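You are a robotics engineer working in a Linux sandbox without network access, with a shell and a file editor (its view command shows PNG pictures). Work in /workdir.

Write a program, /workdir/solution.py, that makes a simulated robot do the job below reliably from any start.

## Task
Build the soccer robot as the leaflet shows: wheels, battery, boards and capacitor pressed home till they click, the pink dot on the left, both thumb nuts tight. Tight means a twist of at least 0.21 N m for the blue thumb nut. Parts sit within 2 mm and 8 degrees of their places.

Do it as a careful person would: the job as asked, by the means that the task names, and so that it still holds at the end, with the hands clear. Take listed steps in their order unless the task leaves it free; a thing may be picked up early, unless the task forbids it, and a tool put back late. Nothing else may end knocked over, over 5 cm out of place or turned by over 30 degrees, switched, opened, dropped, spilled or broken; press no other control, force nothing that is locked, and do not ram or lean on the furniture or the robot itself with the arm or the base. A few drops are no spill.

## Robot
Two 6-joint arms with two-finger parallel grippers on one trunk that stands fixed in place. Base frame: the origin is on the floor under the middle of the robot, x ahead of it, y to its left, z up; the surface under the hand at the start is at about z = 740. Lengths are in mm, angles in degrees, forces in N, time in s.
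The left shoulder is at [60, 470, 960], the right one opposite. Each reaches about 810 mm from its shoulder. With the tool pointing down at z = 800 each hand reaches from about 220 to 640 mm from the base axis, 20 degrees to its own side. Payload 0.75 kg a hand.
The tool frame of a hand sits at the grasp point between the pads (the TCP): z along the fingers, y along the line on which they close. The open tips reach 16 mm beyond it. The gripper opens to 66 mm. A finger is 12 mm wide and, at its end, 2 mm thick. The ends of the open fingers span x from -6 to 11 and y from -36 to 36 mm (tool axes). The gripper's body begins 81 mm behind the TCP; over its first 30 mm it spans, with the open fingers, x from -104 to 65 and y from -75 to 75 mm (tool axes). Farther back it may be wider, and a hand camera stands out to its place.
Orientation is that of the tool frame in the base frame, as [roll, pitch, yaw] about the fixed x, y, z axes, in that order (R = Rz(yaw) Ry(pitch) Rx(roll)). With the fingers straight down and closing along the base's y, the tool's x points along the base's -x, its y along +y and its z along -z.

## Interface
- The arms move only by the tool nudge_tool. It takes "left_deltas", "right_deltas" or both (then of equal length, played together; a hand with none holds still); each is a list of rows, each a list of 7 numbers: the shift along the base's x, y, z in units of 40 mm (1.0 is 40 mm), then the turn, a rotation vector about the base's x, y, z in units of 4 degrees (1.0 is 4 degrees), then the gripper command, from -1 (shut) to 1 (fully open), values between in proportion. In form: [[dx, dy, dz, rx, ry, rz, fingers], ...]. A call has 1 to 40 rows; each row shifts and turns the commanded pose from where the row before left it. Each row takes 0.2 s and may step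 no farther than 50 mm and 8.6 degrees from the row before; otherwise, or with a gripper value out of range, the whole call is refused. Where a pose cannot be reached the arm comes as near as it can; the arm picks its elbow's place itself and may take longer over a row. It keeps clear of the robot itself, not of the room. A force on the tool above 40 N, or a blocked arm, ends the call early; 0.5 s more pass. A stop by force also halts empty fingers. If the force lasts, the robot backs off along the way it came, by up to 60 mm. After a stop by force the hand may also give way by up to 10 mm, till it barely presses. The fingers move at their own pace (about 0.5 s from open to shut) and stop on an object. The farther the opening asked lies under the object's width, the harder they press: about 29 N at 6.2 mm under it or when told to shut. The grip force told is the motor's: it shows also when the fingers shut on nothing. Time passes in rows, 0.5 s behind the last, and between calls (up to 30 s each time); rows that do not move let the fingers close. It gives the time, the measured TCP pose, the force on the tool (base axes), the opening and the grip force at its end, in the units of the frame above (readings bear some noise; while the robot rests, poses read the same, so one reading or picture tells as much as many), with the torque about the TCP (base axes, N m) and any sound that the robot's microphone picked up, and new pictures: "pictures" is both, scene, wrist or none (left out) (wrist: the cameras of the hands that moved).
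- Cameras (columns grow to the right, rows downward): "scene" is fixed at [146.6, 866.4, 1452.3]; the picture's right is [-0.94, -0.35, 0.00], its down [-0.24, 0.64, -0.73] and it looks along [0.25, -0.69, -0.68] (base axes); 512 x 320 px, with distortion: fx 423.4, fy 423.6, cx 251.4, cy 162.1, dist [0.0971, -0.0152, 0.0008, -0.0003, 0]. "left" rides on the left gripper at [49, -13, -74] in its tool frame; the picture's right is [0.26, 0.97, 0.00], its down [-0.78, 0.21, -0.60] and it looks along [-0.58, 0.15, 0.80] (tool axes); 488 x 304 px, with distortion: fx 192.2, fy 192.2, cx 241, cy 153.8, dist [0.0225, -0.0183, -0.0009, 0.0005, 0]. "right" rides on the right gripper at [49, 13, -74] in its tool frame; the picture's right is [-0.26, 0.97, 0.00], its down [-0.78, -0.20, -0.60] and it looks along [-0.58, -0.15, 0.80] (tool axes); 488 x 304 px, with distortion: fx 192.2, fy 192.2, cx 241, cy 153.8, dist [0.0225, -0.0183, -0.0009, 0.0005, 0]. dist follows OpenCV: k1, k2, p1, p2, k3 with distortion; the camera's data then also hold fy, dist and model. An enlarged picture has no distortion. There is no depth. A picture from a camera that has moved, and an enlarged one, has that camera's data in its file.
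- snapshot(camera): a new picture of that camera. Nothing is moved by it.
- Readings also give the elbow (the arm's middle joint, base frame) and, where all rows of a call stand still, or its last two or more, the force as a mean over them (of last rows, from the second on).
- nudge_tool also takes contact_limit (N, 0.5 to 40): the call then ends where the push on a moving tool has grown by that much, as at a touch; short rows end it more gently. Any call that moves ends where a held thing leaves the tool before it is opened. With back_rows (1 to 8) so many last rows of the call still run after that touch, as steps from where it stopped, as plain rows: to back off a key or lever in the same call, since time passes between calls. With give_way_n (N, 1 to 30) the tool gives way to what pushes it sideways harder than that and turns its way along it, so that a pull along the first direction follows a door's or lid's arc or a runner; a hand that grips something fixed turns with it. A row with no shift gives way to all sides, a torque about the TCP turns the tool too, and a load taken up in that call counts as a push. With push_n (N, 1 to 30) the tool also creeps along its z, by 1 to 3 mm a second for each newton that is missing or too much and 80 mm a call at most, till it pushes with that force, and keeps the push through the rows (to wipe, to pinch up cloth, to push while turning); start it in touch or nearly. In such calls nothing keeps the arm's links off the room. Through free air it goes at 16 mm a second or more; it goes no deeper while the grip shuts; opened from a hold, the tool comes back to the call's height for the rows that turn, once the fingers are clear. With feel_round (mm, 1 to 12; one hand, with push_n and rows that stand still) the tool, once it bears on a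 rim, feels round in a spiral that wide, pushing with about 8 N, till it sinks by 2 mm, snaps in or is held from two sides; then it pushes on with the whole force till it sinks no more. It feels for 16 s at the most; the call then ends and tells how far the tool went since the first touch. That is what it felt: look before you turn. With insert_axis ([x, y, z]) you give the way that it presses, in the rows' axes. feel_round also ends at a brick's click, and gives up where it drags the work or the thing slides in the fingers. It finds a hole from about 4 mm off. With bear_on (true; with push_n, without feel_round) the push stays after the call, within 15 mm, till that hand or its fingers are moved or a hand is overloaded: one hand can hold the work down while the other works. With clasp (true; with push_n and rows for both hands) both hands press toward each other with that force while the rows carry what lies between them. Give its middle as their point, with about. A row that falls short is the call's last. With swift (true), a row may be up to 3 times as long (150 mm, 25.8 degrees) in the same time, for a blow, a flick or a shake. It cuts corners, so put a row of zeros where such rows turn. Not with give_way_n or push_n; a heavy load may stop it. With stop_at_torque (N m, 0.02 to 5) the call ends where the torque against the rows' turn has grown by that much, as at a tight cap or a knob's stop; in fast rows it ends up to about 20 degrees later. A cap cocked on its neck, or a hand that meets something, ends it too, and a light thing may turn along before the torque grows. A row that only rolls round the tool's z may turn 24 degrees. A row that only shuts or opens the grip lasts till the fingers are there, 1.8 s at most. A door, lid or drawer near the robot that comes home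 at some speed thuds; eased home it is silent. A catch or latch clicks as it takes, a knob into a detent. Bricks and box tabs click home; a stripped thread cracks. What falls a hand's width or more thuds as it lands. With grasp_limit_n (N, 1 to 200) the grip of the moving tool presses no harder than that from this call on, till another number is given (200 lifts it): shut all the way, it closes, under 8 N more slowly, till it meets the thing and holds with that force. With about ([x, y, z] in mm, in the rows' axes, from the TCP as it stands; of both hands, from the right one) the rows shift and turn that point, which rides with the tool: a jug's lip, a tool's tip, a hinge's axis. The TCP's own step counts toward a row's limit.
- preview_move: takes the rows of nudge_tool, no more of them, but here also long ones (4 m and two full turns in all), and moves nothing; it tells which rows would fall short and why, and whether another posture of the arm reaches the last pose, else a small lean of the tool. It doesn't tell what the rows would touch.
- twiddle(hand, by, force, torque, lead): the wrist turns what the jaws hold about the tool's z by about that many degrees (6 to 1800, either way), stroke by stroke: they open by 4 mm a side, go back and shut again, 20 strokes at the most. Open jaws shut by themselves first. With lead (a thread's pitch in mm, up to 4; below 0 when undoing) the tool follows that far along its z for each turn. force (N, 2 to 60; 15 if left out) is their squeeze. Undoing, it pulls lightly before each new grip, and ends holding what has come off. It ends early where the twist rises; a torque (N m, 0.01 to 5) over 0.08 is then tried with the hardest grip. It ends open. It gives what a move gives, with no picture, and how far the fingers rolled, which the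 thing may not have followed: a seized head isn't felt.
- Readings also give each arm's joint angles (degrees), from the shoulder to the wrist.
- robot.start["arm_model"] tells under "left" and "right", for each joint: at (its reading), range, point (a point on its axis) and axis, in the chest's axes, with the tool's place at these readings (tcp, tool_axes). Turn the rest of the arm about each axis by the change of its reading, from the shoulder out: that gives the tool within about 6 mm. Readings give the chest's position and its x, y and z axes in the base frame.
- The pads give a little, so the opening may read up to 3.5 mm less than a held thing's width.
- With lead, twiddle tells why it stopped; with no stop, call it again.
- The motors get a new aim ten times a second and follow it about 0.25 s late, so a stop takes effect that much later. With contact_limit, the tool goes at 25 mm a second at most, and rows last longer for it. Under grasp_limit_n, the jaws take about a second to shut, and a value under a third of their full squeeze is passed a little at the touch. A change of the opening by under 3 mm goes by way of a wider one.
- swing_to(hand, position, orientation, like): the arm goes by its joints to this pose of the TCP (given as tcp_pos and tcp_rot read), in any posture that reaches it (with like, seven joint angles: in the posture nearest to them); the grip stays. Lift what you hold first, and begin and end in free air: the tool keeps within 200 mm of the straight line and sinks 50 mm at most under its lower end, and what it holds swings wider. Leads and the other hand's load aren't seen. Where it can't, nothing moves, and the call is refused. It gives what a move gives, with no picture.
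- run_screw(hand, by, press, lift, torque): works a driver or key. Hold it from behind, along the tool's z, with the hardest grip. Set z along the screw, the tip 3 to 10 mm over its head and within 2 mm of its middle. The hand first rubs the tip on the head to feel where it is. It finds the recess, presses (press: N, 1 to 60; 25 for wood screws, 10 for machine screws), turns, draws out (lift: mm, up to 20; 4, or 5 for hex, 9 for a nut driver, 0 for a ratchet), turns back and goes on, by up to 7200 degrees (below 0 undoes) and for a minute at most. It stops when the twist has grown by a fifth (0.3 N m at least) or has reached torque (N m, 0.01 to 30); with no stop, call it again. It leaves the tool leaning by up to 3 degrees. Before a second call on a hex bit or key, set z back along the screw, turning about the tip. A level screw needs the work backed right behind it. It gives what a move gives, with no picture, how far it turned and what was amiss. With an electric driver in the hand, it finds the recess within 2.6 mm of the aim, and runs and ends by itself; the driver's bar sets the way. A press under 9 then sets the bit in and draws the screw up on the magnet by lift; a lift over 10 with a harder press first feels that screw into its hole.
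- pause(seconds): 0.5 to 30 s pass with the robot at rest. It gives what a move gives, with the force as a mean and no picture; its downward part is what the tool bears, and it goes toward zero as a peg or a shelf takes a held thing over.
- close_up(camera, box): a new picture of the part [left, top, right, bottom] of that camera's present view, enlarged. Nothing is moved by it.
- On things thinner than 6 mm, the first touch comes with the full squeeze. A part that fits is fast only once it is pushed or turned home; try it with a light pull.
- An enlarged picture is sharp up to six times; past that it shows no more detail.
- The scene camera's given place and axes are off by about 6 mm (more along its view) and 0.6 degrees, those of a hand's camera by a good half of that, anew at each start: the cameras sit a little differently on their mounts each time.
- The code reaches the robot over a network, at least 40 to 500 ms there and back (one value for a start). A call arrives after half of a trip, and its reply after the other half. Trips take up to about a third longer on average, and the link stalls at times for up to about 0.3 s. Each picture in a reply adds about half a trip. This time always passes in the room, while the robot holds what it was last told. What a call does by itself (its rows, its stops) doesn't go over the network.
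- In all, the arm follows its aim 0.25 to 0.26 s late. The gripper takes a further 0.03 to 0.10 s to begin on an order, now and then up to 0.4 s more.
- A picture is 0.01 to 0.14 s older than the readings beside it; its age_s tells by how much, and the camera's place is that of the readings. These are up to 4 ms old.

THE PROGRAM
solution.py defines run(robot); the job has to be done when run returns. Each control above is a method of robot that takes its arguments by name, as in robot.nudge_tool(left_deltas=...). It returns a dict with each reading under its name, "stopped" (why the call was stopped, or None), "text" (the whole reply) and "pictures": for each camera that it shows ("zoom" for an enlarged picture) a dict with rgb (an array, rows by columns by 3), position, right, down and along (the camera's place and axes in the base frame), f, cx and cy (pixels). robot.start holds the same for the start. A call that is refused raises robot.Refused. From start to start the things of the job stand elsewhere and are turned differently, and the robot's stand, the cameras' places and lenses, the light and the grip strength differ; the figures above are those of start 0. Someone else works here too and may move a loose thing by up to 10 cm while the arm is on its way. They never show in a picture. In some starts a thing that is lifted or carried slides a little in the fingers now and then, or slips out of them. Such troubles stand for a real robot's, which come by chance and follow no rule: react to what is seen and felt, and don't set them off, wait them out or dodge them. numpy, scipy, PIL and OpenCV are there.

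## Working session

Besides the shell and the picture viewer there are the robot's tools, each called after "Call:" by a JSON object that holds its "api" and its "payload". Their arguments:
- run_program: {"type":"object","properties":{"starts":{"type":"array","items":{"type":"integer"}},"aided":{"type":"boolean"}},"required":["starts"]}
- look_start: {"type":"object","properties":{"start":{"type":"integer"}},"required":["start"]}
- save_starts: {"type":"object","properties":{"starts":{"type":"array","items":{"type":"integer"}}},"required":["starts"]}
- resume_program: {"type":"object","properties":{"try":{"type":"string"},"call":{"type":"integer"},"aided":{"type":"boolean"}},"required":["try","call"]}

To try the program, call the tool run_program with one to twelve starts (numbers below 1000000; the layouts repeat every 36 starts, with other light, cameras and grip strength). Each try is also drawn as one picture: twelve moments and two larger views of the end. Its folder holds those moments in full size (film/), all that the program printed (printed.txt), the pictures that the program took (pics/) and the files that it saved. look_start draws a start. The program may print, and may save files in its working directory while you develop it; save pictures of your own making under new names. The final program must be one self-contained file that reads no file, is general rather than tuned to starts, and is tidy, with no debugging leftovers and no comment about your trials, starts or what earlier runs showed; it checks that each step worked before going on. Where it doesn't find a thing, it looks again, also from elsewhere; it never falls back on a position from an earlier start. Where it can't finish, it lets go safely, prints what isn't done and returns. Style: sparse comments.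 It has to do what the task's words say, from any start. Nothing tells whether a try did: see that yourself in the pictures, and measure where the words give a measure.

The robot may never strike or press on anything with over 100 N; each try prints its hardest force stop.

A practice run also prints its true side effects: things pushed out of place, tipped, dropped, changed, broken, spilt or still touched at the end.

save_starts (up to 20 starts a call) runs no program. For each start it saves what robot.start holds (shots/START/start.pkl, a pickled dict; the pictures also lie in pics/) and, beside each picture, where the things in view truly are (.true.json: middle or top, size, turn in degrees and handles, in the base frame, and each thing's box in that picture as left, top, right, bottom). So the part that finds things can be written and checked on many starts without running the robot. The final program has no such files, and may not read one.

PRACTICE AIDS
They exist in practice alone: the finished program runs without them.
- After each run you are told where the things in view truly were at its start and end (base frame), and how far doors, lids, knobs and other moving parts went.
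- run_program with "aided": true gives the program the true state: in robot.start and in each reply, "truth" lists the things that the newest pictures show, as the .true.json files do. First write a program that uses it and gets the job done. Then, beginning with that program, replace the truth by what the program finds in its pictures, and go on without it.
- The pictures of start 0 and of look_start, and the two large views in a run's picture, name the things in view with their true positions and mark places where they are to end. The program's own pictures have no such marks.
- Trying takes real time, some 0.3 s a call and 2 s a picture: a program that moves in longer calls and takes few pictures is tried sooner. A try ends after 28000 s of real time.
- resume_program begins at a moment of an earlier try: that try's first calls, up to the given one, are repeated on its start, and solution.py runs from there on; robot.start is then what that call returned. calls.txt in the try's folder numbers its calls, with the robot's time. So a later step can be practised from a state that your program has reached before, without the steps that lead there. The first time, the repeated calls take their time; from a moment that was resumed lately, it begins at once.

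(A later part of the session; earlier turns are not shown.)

View /workdir/v/m.png

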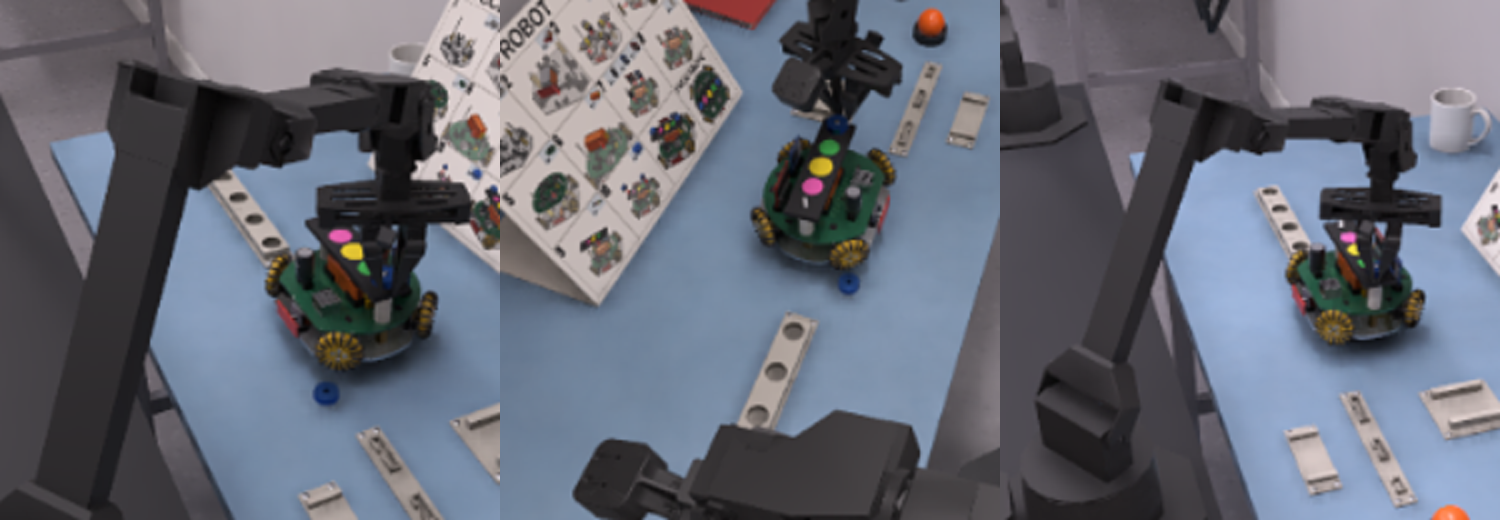

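```bash
cd /workdir; for f in runs/043_start85 runs/044_start{75,79,84,108,80,89,91}; do awk '$2=="stroke"{ if (seen && !done) {done=1}; if (!done) {printf "\n%s %s %s: ", FILENAME, $3, $4; seen=1}} $2=="SAVED"{done=0; seen=0} $2=="turned" && !done{printf "%s ", $3} $2=="wrung" && !done{printf "w%d ", $3}' $f/log.txt | sed 's/runs.04._start//; s/.log.txt//'; done | grep -v '^$'; grep -h wrung runs/044_start{75,79,84,108}/log.txt | tr -s ' ' | cut -c1-120
```

```text
85 left 180.0: 6.54 5.99 5.57 5.14 4.89 4.54 4.04 3.52 2.87 2.25 1.66 1.13 w41 0.78 w11 0.65 
85 left 120.0: 6.17 5.89 5.49 5.24 4.78 4.43 4.16 3.88 3.64 3.15 2.80 2.37 2.12 1.92 1.49 w120 1.07 w120 0.75 w120 0.40 w60 0.04 w22 -0.04 
75 left 180.0: 4.96 5.07 4.79 4.38 3.97 3.54 2.97 2.55 1.60 w180 0.90 w180 0.62 w180 0.41 w180 0.01 w37 -0.34 w7 -0.36 
75 right 120.0: 5.75 5.08 4.73 4.42 4.16 3.89 3.25 2.94 2.39 2.65 1.68 1.27 w120 1.04 w120 0.47 w120 0.35 w120 0.24 w120 -0.35 w120 -0.42 w101 -0.66 w30 -0.79 
79 left 150.0: 5.86 5.82 5.56 4.87 4.37 4.01 3.31 2.96 2.75 2.27 1.62 1.26 w150 1.07 w150 0.65 w150 0.11 w150 -0.29 w45 -0.65 w11 -0.59 
79 right 120.0: 6.06 5.55 5.25 4.90 4.57 4.23 4.02 3.60 3.37 3.02 2.65 2.33 2.00 1.63 1.31 w120 0.94 w120 0.70 w120 0.32 w101 0.08 w67 0.07 w71 0.07 
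84 left 180.0: 5.63 5.43 4.92 4.43 3.94 3.73 3.18 2.88 2.55 1.92 1.38 w180 0.92 w116 0.55 w7 0.26 
84 right 120.0: 5.89 5.86 5.65 5.33 4.97 4.67 4.41 4.13 3.87 3.64 3.31 2.82 2.42 2.12 1.92 1.52 1.16 w120 0.84 w120 0.47 w22 0.16 w26 0.15 
108 left 180.0: 5.80 5.09 4.79 4.39 4.06 3.79 3.47 3.08 2.60 2.02 1.62 1.23 w180 0.76 w11 0.59 w15 0.30 
108 right 120.0: 5.47 5.03 4.77 4.65 4.27 3.80 3.52 3.55 3.14 2.69 2.33 3.25 1.94 1.57 1.54 w120 1.05 w120 0.67 w120 0.27 w120 -0.17 w90 -0.53 w18 0.79 
80 right 180.0: 6.90 6.60 6.28 5.92 5.61 5.19 4.79 4.26 3.77 3.27 2.78 2.28 2.01 
89 right 180.0: 7.79 7.55 7.22 6.74 6.07 5.72 5.29 4.96 4.56 3.93 3.43 2.97 2.75 
91 right 180.0: 7.73 7.59 7.32 6.88 6.23 5.72 5.16 4.56 4.16 3.73 3.14 2.65 
2358 wrung 180.0 0.0 False 33.0 [ 0 -1 -4 -2 -4 -3 -2 -1 -3 -3 -5 -4 -9 -2 -4 -4 0 -1 -4 -4 -2 0 0 3 1]
2392 wrung 180.0 0.0 False 32.6 [ 0 -1 -3 -2 -3 -4 -6 -6 -3 -2 -7 -2 -2 -3 -8 -3 -6 -1 1 2 1 0 0 2 -3]
2427 wrung 180.0 0.0 False 32.7 [ 0 0 -2 -1 0 -3 -2 -6 -6 -5 -4 -6 -6 -2 -3 -2 -4 -2 -2 -5 -1 -1 -1 -2 0]
2462 wrung 180.0 0.0 False 32.7 [ 0 2 -1 -1 -1 -2 -5 -7 -3 -3 -4 -6 -5 -3 -5 0 -2 -1 -1 -1 3 4 2 1 7]
2479 wrung 37.5 0.0 False 32.7 [ 0 9 14 21 20 27 21 28 35]
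2487 wrung 7.5 0.0 False 32.9 [ 0 41]
2816 wrung 120.0 0.3 False 33.0 [ 0 2 5 4 4 -2 -3 -6 -9 -8 -9 -6 -7 2 -2 2 -1]
2841 wrung 120.0 0.3 False 33.3 [ 0 5 4 5 0 0 -13 -5 -7 -14 -2 -5 -1 -3 -1 -4 -2]
2865 wrung 120.0 0.0 False 33.0 [ 0 -5 3 -3 2 -3 -4 -4 -9 -4 -5 -1 -3 -8 3 0 4]
2890 wrung 120.0 0.6 False 33.2 [ 0 3 4 4 -2 -4 0 -5 -10 -4 -6 -3 0 -6 -8 0 -2]
2914 wrung 120.0 0.3 False 33.1 [ 0 2 7 5 0 0 -5 -3 -11 -5 -4 -4 -6 -5 0 0 5]
2938 wrung 120.0 0.0 False 32.8 [ 0 0 -1 2 -3 1 1 -6 -6 -8 -5 -5 0 -7 0 3 1]
2962 wrung 101.2 0.9 False 32.9 [ 0 7 1 5 -3 11 17 8 11 12 7 -2 19 20 24 28 35]
2975 wrung 30.0 0.9 False 32.9 [ 0 26 22 12 1 41]
2204 wrung 150.0 0.4 False 25.1 [ 0 -3 -2 -5 -5 -2 -3 -2 -5 -3 -6 -5 -5 -6 -2 0 -5 2 -1 2 -3]
2232 wrung 150.0 0.4 False 25.1 [ 0 -2 -2 -3 -3 -3 -4 -6 -1 -3 -5 -11 -4 -4 -8 -3 -4 2 2 0 -1]
2259 wrung 150.0 0.4 False 25.5 [ 0 -1 1 -1 -7 -5 -7 -3 -9 -9 -5 -9 2 0 -3 -3 -3 -2 2 0 0]
2287 wrung 150.0 0.4 False 25.0 [ 0 -7 -4 -7 -3 -4 -5 -5 -4 -3 -6 -8 -2 -1 0 -4 0 -1 4 7 8]
2304 wrung 45.0 0.4 False 25.4 [ 0 11 13 15 16 22 26 28 29 33 34]
2311 wrung 11.2 0.0 False 25.1 [ 0 33 42]
2588 wrung 120.0 0.4 False 25.0 [ 0 2 -1 -4 -4 -8 -10 -10 -16 -6 -12 -5 -6 -1 -4 -1 1]
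2612 wrung 120.0 0.0 False 25.2 [ 0 2 5 -1 -1 -4 -1 -12 -18 -14 -8 -8 -4 -4 4 -4 -2]
2635 wrung 120.0 0.0 False 24.9 [ 0 -1 8 -2 -1 -2 -4 -10 -18 -12 -6 -8 -1 -2 5 2 6]
2659 wrung 101.2 1.1 True 25.5 [ 0 12 18 5 14 15 12 18 12 20 20 26 12 8 10 9 12 32]
2681 wrung 67.5 1.1 True 24.7 [ 0 22 18 16 4 28 32 26 18 15 16 2 -12 14 24]
2699 wrung 71.2 1.1 True 25.0 [ 0 22 15 9 2 32 24 28 24 16 10 -8 5 16]
2563 wrung 180.0 0.1 False 33.0 [ 0 5 2 -2 4 5 -2 4 2 2 -4 6 5 4 -1 -1 0 0 -3 0 -1 2 3 3 2]
2601 wrung 116.2 0.0 False 32.7 [ 0 -6 -4 3 1 0 2 4 1 2 4 10 17 22 23 22 26 27 30 40]
2609 wrung 7.5 0.3 False 32.9 [ 0 42]
2974 wrung 120.0 0.0 False 33.2 [ 0 -2 -1 -5 -5 -3 -10 -7 -12 -9 -5 -7 -2 -4 -4 0 -2]
3005 wrung 120.0 1.0 False 33.0 [ 0 -5 -3 -4 -2 -9 -9 -8 -10 -4 1 1 10 11 13 20 18 22 16]
3018 wrung 22.5 0.8 False 32.6 [ 0 10 25 30 34]
3033 wrung 26.2 1.0 False 32.7 [ 0 13 9 8 36]
2208 wrung 180.0 0.0 False 33.0 [ 0 -1 8 1 -1 0 3 -2 2 2 1 0 1 1 -2 2 0 1 3 4 3 8 10 13 25 24]
2220 wrung 11.2 0.0 False 33.1 [ 0 27 34]
2227 wrung 15.0 0.6 False 33.2 [ 0 10 40]
2565 wrung 120.0 0.0 False 33.2 [ 0 0 -4 -4 -7 -3 -6 -11 -9 -9 -10 -5 1 2 -1 -4 -2]
2594 wrung 120.0 0.2 False 32.8 [ 0 -2 -2 -10 -7 -7 -10 -7 -8 -8 -5 -4 -2 -3 -1 0 1]
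2623 wrung 120.0 0.3 False 33.2 [ 0 -2 0 -7 -1 -3 -7 -4 -8 -8 -6 -2 -4 -7 3 -2 -8]
2652 wrung 120.0 0.6 False 33.2 [ 0 -5 1 -4 -7 -5 -12 -8 -12 -7 -5 -2 -6 3 1 5 9]
2684 wrung 90.0 1.2 True 33.0 [ 0 5 11 11 15 16 23 23 22 27 29 25 20 19 21 13 8 -9 33]
2698 wrung 18.8 1.1 False 33.5 [ 0 0 20 37]
```

```bash
cd /workdir; W=135 ./tl 044_start88 1299 1470 "sight\|find\|news" | cut -c1-135 | head -70
```

```text
1299 after [0.2 -0.9 1.2 -0.1 0.1 0.4] [0.3 0.4 0.3 0.3 0.3 0.3]
1299 SAVED 11 call 717 min 40 cpu 255 rss 543
1299 WAY battery right 7.4 None left [0 0 1. 0 -25. 6.4]
1321 gripped battery 31.2 32 [-0.4 0.2 -1.4 0 0 0 ]
1323 WAY battery right 6.2 None left [0 0 1. 0.2 -23.7 6.8]
1337 #282 meet 0.66 [-1.4 -3.2 -3.8] [1.9 0.7 0.3] sd 1.05 
1339 #283 meet 0.73 [-0.5 0.3 -0.4] [0.5 0.4 0.1] sd 0.85 
1342 taken 31.2 32 [0.1 0.1 0.7 0 0.2 0.1]
1352 WAY battery left 0.0 True None [0 -0.2 -1. 0.7 3.7 22.4]
1364 aim [-1.9 1.8 -22.5 -0.3 0.3 0 ] [0.5 0.5 1. 1.1 1.2 0.6]
1364 watch 2 0.9 (np.float64(1.7), np.float64(0.5), array([65., 159., -99.]))
1372 aim [-1.2 0.9 -19.6 -1.8 0.5 0.4] [0.3 0.4 0.4 0.4 0.8 0.3]
1375 near 10.4 [0.8 0 0 ] [-0.8 -0.6 0.4] [2.4 -2.2 2.1]
1375 aim [0.3 0.4 -12.2 -0.9 -0.6 0.4] [0.2 0.4 0.4 0.4 0.7 0.3]
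1377 near 3.2 [1.5 0.1 0 ] [-0.7 -0.6 0.2] [4.2 -4. 2.4]
1379 aim [0.3 0.9 -19.6 0.2 -0.3 -0.2] [0.3 0.4 0.4 0.4 0.7 0.3]
1382 near 14.1 [-1.7 0 0 ] [0.2 0.5 -0.2] [14.8 -11.2 -1.1]
1382 aim [-1.4 -0.1 -14.1 0.3 0.6 -0.1] [0.3 0.4 0.4 0.4 0.7 0.3]
1385 near 7.6 [0 1.5 0 ] [0.5 1.1 -0.2] [14.8 -9.3 -2.4]
1386 near 4.5 [0.3 -0.1 0 ] [0.4 1. -0.1] [14.3 -10.4 -2.1]
1387 down 13.0 15.6 [0.9 0.3 0 0.5 1.1 0 ] [13.1 -10.2 -2.1] 
1388 down 11.1 9.1 [0.7 0.2 0 0 -0.1 0 ] [-12.5 9.7 -1.6] 
1389 down 6.6 6.6 [0 0.6 0 -0.1 -0.1 0 ] [-7.6 4.6 1.4] 
1390 down 4.1 2.4 [0.8 0.1 0 0.2 -0.2 0.1] [3. -2. 2.1] 
1391 down -0.1 0.5 [0 0.7 0 0.1 0.2 0.1] [-1.6 2.2 6.3] 
1392 down -2.6 0.4 [-0.1 0.8 0 0.3 0 0 ] [-7.2 5.2 5.6] 
1393 down -4 -0.1 [-0.2 1.1 0 0.2 0.1 0 ] [2.4 -0.2 12.1] 
1393 aim [-0.4 0.5 1. 0 0.4 0.1] [0.2 0.3 0.4 0.4 0.7 0.3]
1393 left -1.1 [-0.5 0.5 0 0 0.4 0.1] [2.4 -0.2 12.1] 
1396 push 6 [-0.4 0.3 1. 0.1 0.3 0 ] [4.4 -1.8 12.2] None
1397 push 9 [-0.3 0.2 1. 0.1 0.2 0 ] [7.9 -5.3 15.8] None
1398 push 12 [0.1 0.1 1. 0 0 -0.3] [-5.9 4.5 12.9] None
1400 push 15 [0.2 -0.2 1.2 -0.1 0.1 -0.2] [10.8 -7.6 21.2] None
1401 push 18 [0.3 -0.3 1.2 -0.1 0.1 -0.1] [3.1 -2.2 22.5] None
1402 push 21 [0.3 -0.4 1.2 0 0 0 ] [8.3 -5.5 26.2] None
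1403 push 24 [0.3 -0.5 1.3 0 0 0 ] [6.8 -4. 27. ] None
1407 aim [-0.3 0 -20.8 -0.4 1.4 -0.2] [0.3 0.4 0.4 0.4 0.5 0.3]
1409 near 16.6 [-0.1 0.8 0 ] [0.6 1.3 -0.1] [14. -10.5 -0.9]
1409 aim [0.5 0.8 -15.8 1.4 1.7 -0.1] [0.3 0.4 0.4 0.4 0.6 0.3]
1412 near 4.5 [0.1 -0.3 0 ] [0 0.1 -0.1] [-12. 9.9 -0.9]
1413 near 0.9 [-0.5 0 0 ] [-0.1 -0.1 -0.2] [-14.7 10.4 0 ]
1414 down 9.4 6.9 [0.7 0.1 0 0.1 -0.1 0 ] [5. -3.6 2.8] 
1415 down 4.4 3.3 [-0.5 0.4 0 -0.1 0 0.2] [-14.6 11.1 -0.4] 
1416 down 0.8 -0.3 [0.3 0.4 0 0 -0.1 0.1] [0.5 0.2 3.4] 
1417 down -2.8 -0.8 [-0.2 0.6 0 0.2 0.2 0.2] [8.7 -3.7 11.9] 
1418 down -4 -0.7 [-0.6 0.7 0 0.2 0.2 0.2] [-15.3 9.9 3.9] 
1418 aim [-0.6 0.4 0.7 0 -0.8 0 ] [0.2 0.3 0.4 0.4 0.6 0.3]
1418 left -0.7 [-0.4 0.4 0 0 -0.8 0 ] [-15.3 9.9 3.9] 
1421 push 6 [-0.6 0.2 1.1 0.1 0.1 -0.2] [-0.1 -0.6 11.9] None
1422 push 9 [-0.5 0.1 1.1 0.1 0.2 -0.1] [7.9 -4.7 14.9] None
1424 push 12 [-0.4 -0.1 1.1 0.1 0.2 -0.1] [10 -7. 17.] None
1425 push 15 [-0.5 -0.4 1.1 0 0.2 0 ] [-5.8 4.7 15.4] None
1426 push 18 [-0.4 -0.6 1.2 -0.1 0.2 -0.1] [1.1 -0.8 19.5] None
1427 push 21 [-0.4 -0.7 1.2 -0.1 0.2 -0.1] [6.2 -5.7 23.4] None
1428 push 24 [-0.4 -0.9 1.3 -0.1 0.2 -0.1] [5.8 -4.2 25.9] None
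1432 aim [-0.5 -0.3 -22.7 -0.3 1.1 -0.1] [0.3 0.4 0.3 0.4 0.5 0.3]
1435 near 13.9 [0.7 0.7 0 ] [0.6 1. 0 ] [15. -10 -1.3]
1435 aim [1.1 0.5 -13.7 1.3 1.1 0.1] [0.2 0.4 0.4 0.4 0.6 0.3]
1437 near 5.3 [-0.4 0.1 0 ] [-0.3 0.2 0.1] [-15.6 10.8 -1.5]
1438 near -1.1 [1.8 -0.6 0 ] [-0.3 -0.3 0.1] [-11.4 9.4 -0.4]
1440 aim [0.3 0.2 -20.2 -0.9 -0.1 -0.2] [0.2 0.4 0.3 0.4 0.5 0.3]
1443 near 15.7 [0 1.8 0 ] [0.2 0.4 -0.1] [15.4 -11.1 -1. ]
1443 aim [0.2 1.7 -15.2 0.3 0.5 0 ] [0.2 0.4 0.4 0.4 0.5 0.3]
1445 near 7.9 [-0.1 0.9 0 ] [0.5 0.8 0 ] [12.9 -9.5 -2.9]
1446 near 4.8 [0.4 0.3 0 ] [0.5 0.8 0 ] [15.3 -10.7 -2.6]
1448 down 13.3 13.2 [1.8 1.1 0 0.9 0.9 -0.3] [8.9 -7.1 -4.1] 
1448 down 10.7 9.3 [1.1 -0.7 0 0.1 0 -0.2] [-11.5 8.3 -0.8] 
1450 down 6.8 6.6 [0.8 0.1 0 -0.3 0.1 0.1] [-14.4 10.2 -1.7] 
1451 down 4.1 6.6 [-0.2 0.7 0 -0.1 0.3 0 ] [-0.4 1.7 4.6] 
1452 down 2.1 0.6 [0.9 0.6 0 -0.1 0 0 ] [0.7 1. 2.1] 
```

```bash
cd /workdir; sed -n 129,135p dev/parts.py; grep -h "THINGS" runs/044_start88/log.txt | tr ' ' '\n' | grep -A1 "battery" ; awk '$1>=1299 && $1<=1395' runs/044_start88/log.txt | grep "find" | cut -c1-90 | head -12; cat dev/show.py; ./py dev/show.py 044_start88 278 279 280 281 284 286 raw
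```

```text
def battery_shape():
    s = Shape()
    s.box(-16, 16, -35, 35, 0, 26, 'orange')
    s.box(-6, 6, -40.3, -35, 0.2, 19.8, 'yellow')
    return s.done()


battery
75@612,-311,753
1299 #277 find 0.81 moved [ 0.2 -0.9  1.2] [-0.1  0.2  0.4] sd 0.32 
1314 #278 find 0.63 moved [-0.2  1.5 -3.2] [0.1 0.  0.2] sd 0.43 
1316 #279 find 0.72 moved [ 0.9  1.  -0.4] [-0.1 -0.1  0.1] sd 0.25 
1323 #280 find 0.71 moved [-0.7 -1.1  1.8] [0.3 0.5 0.9] sd 0.33 
1337 #281 find 0.63 moved [-0.9 -0.5 -0.9] [-0.5  0.1 -0.2] sd 0.41 
1352 #284 find 0.84 moved [0.6 0.7 0.2] [-0.   1.1 -0.5] sd 0.75 
1364 #286 find 0.83 moved [-0.3 -0.1  0.1] [ 0.2 -0.1  0.1] sd 0.8 
1372 #288 find 0.85 moved [-0.1  0.  -0.2] [ 0.3  0.1 -0. ] sd 0.82 
1372 #290 find 0.65 moved [ 0.5  4.5 -4.8] [ 1.4 -0.6 -0.2] sd 0.7 
1375 #292 find 0.88 moved [0.1 0.  0.3] [-0.1 -0.  -0.1] sd 0.79 
1375 #294 find 0.67 moved [ 0.8  3.5 -2.4] [0.1 0.  0.3] sd 0.65 
1379 #296 find 0.85 moved [ 0.1 -0.2  0.2] [-0.4  0.2  0. ] sd 0.8 
# show.py RUN n n RUN2 n ... : overlays of fit records -> v/m.png
exec(open('/workdir/dev/tools.py').read())
def shp(n): return KINDS[n].shape if isinstance(n, str) else palm(n[1]) if n[0] == 'palm' else fingers_shape(round(n[1], 1))
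def rec(run, n):
    d = pickle.load(open(glob.glob(f'/workdir/runs/{run}*/f{int(n):03d}.pkl')[0] if '_' not in run else f'/workdir/runs/{run}/f{int(n):03d}.pkl', 'rb'))
    v = View(dict(rgb=cv2.imdecode(d['rgb'], 1), f=d['f'], cx=d['c'][0], cy=d['c'][1], right=X, down=Y, along=Z, position=0 * X), d['T'])
    v.tool, v.on_table = d['tool'], d['on_table']
    return v, [(shp(n), T) for n, T in d['things']], [(shp(n), T) for n, T in d['others']], d
if __name__ == '__main__':
    ims = []; k = 1; raw = False; run = sys.argv[1]
    for n in sys.argv[2:]:
        if n == 'x2': k = 2; continue
        if n == 'raw': raw = not raw; continue
        if '_' in n: run = n; continue
        v, things, others, d = rec(run, n)
        ims.append(overlay(v, [] if raw else things, k, others, '#%s %s %.2f' % (n, d['tag'], d['share'])))
    sheet(ims, min(len(ims), 3 if k == 1 else 2))
```

View /workdir/v/m.png

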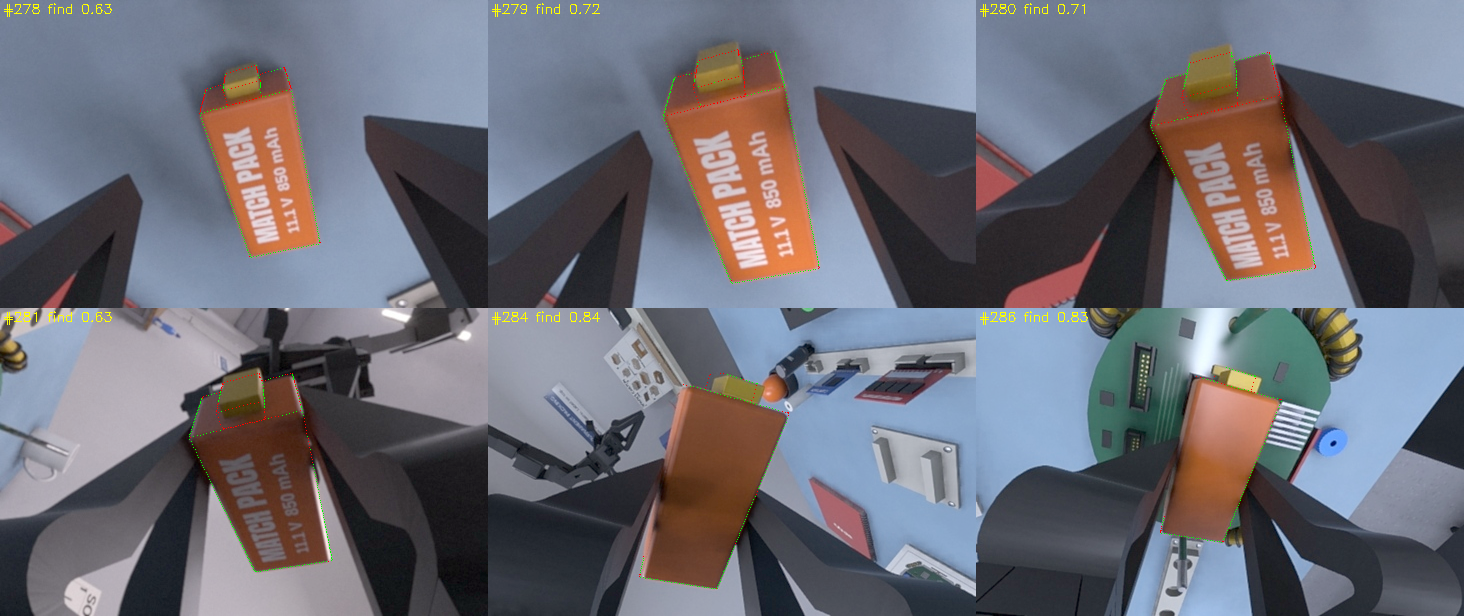

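```bash
cd /workdir; wc -l dev/{kin,vis,parts,arm,plan,find,job,trace,cfg,t7}.py; cat go mk; free -m
```

```text
    95 dev/kin.py
   369 dev/vis.py
   263 dev/parts.py
   285 dev/arm.py
   472 dev/plan.py
   274 dev/find.py
   886 dev/job.py
    91 dev/trace.py
     1 dev/cfg.py
    18 dev/t7.py
  2754 total
#!/bin/bash
# go LAST [RUN CALL]
cd /workdir; if [ -n "$2" ]; then R="'$(ls -d /workdir/runs/$2*)/s$(printf %04d $3).pkl'"; else R=None; fi
echo "RESUME, LAST, MOST, T_CAP = $R, '$1', ${MOST:-4}, ${CAP:-70}" > dev/cfg.py; ./mk cfg.py t7.py
#!/bin/bash
cd /workdir/dev; cat kin.py vis.py parts.py arm.py plan.py $(ls find.py 2>/dev/null) job.py trace.py "$@" > ../solution.py; python3 -m py_compile ../solution.py
               total        used        free      shared  buff/cache   available
Mem:            3984         374        3184          13         672        3609
Swap:              0           0           0
```

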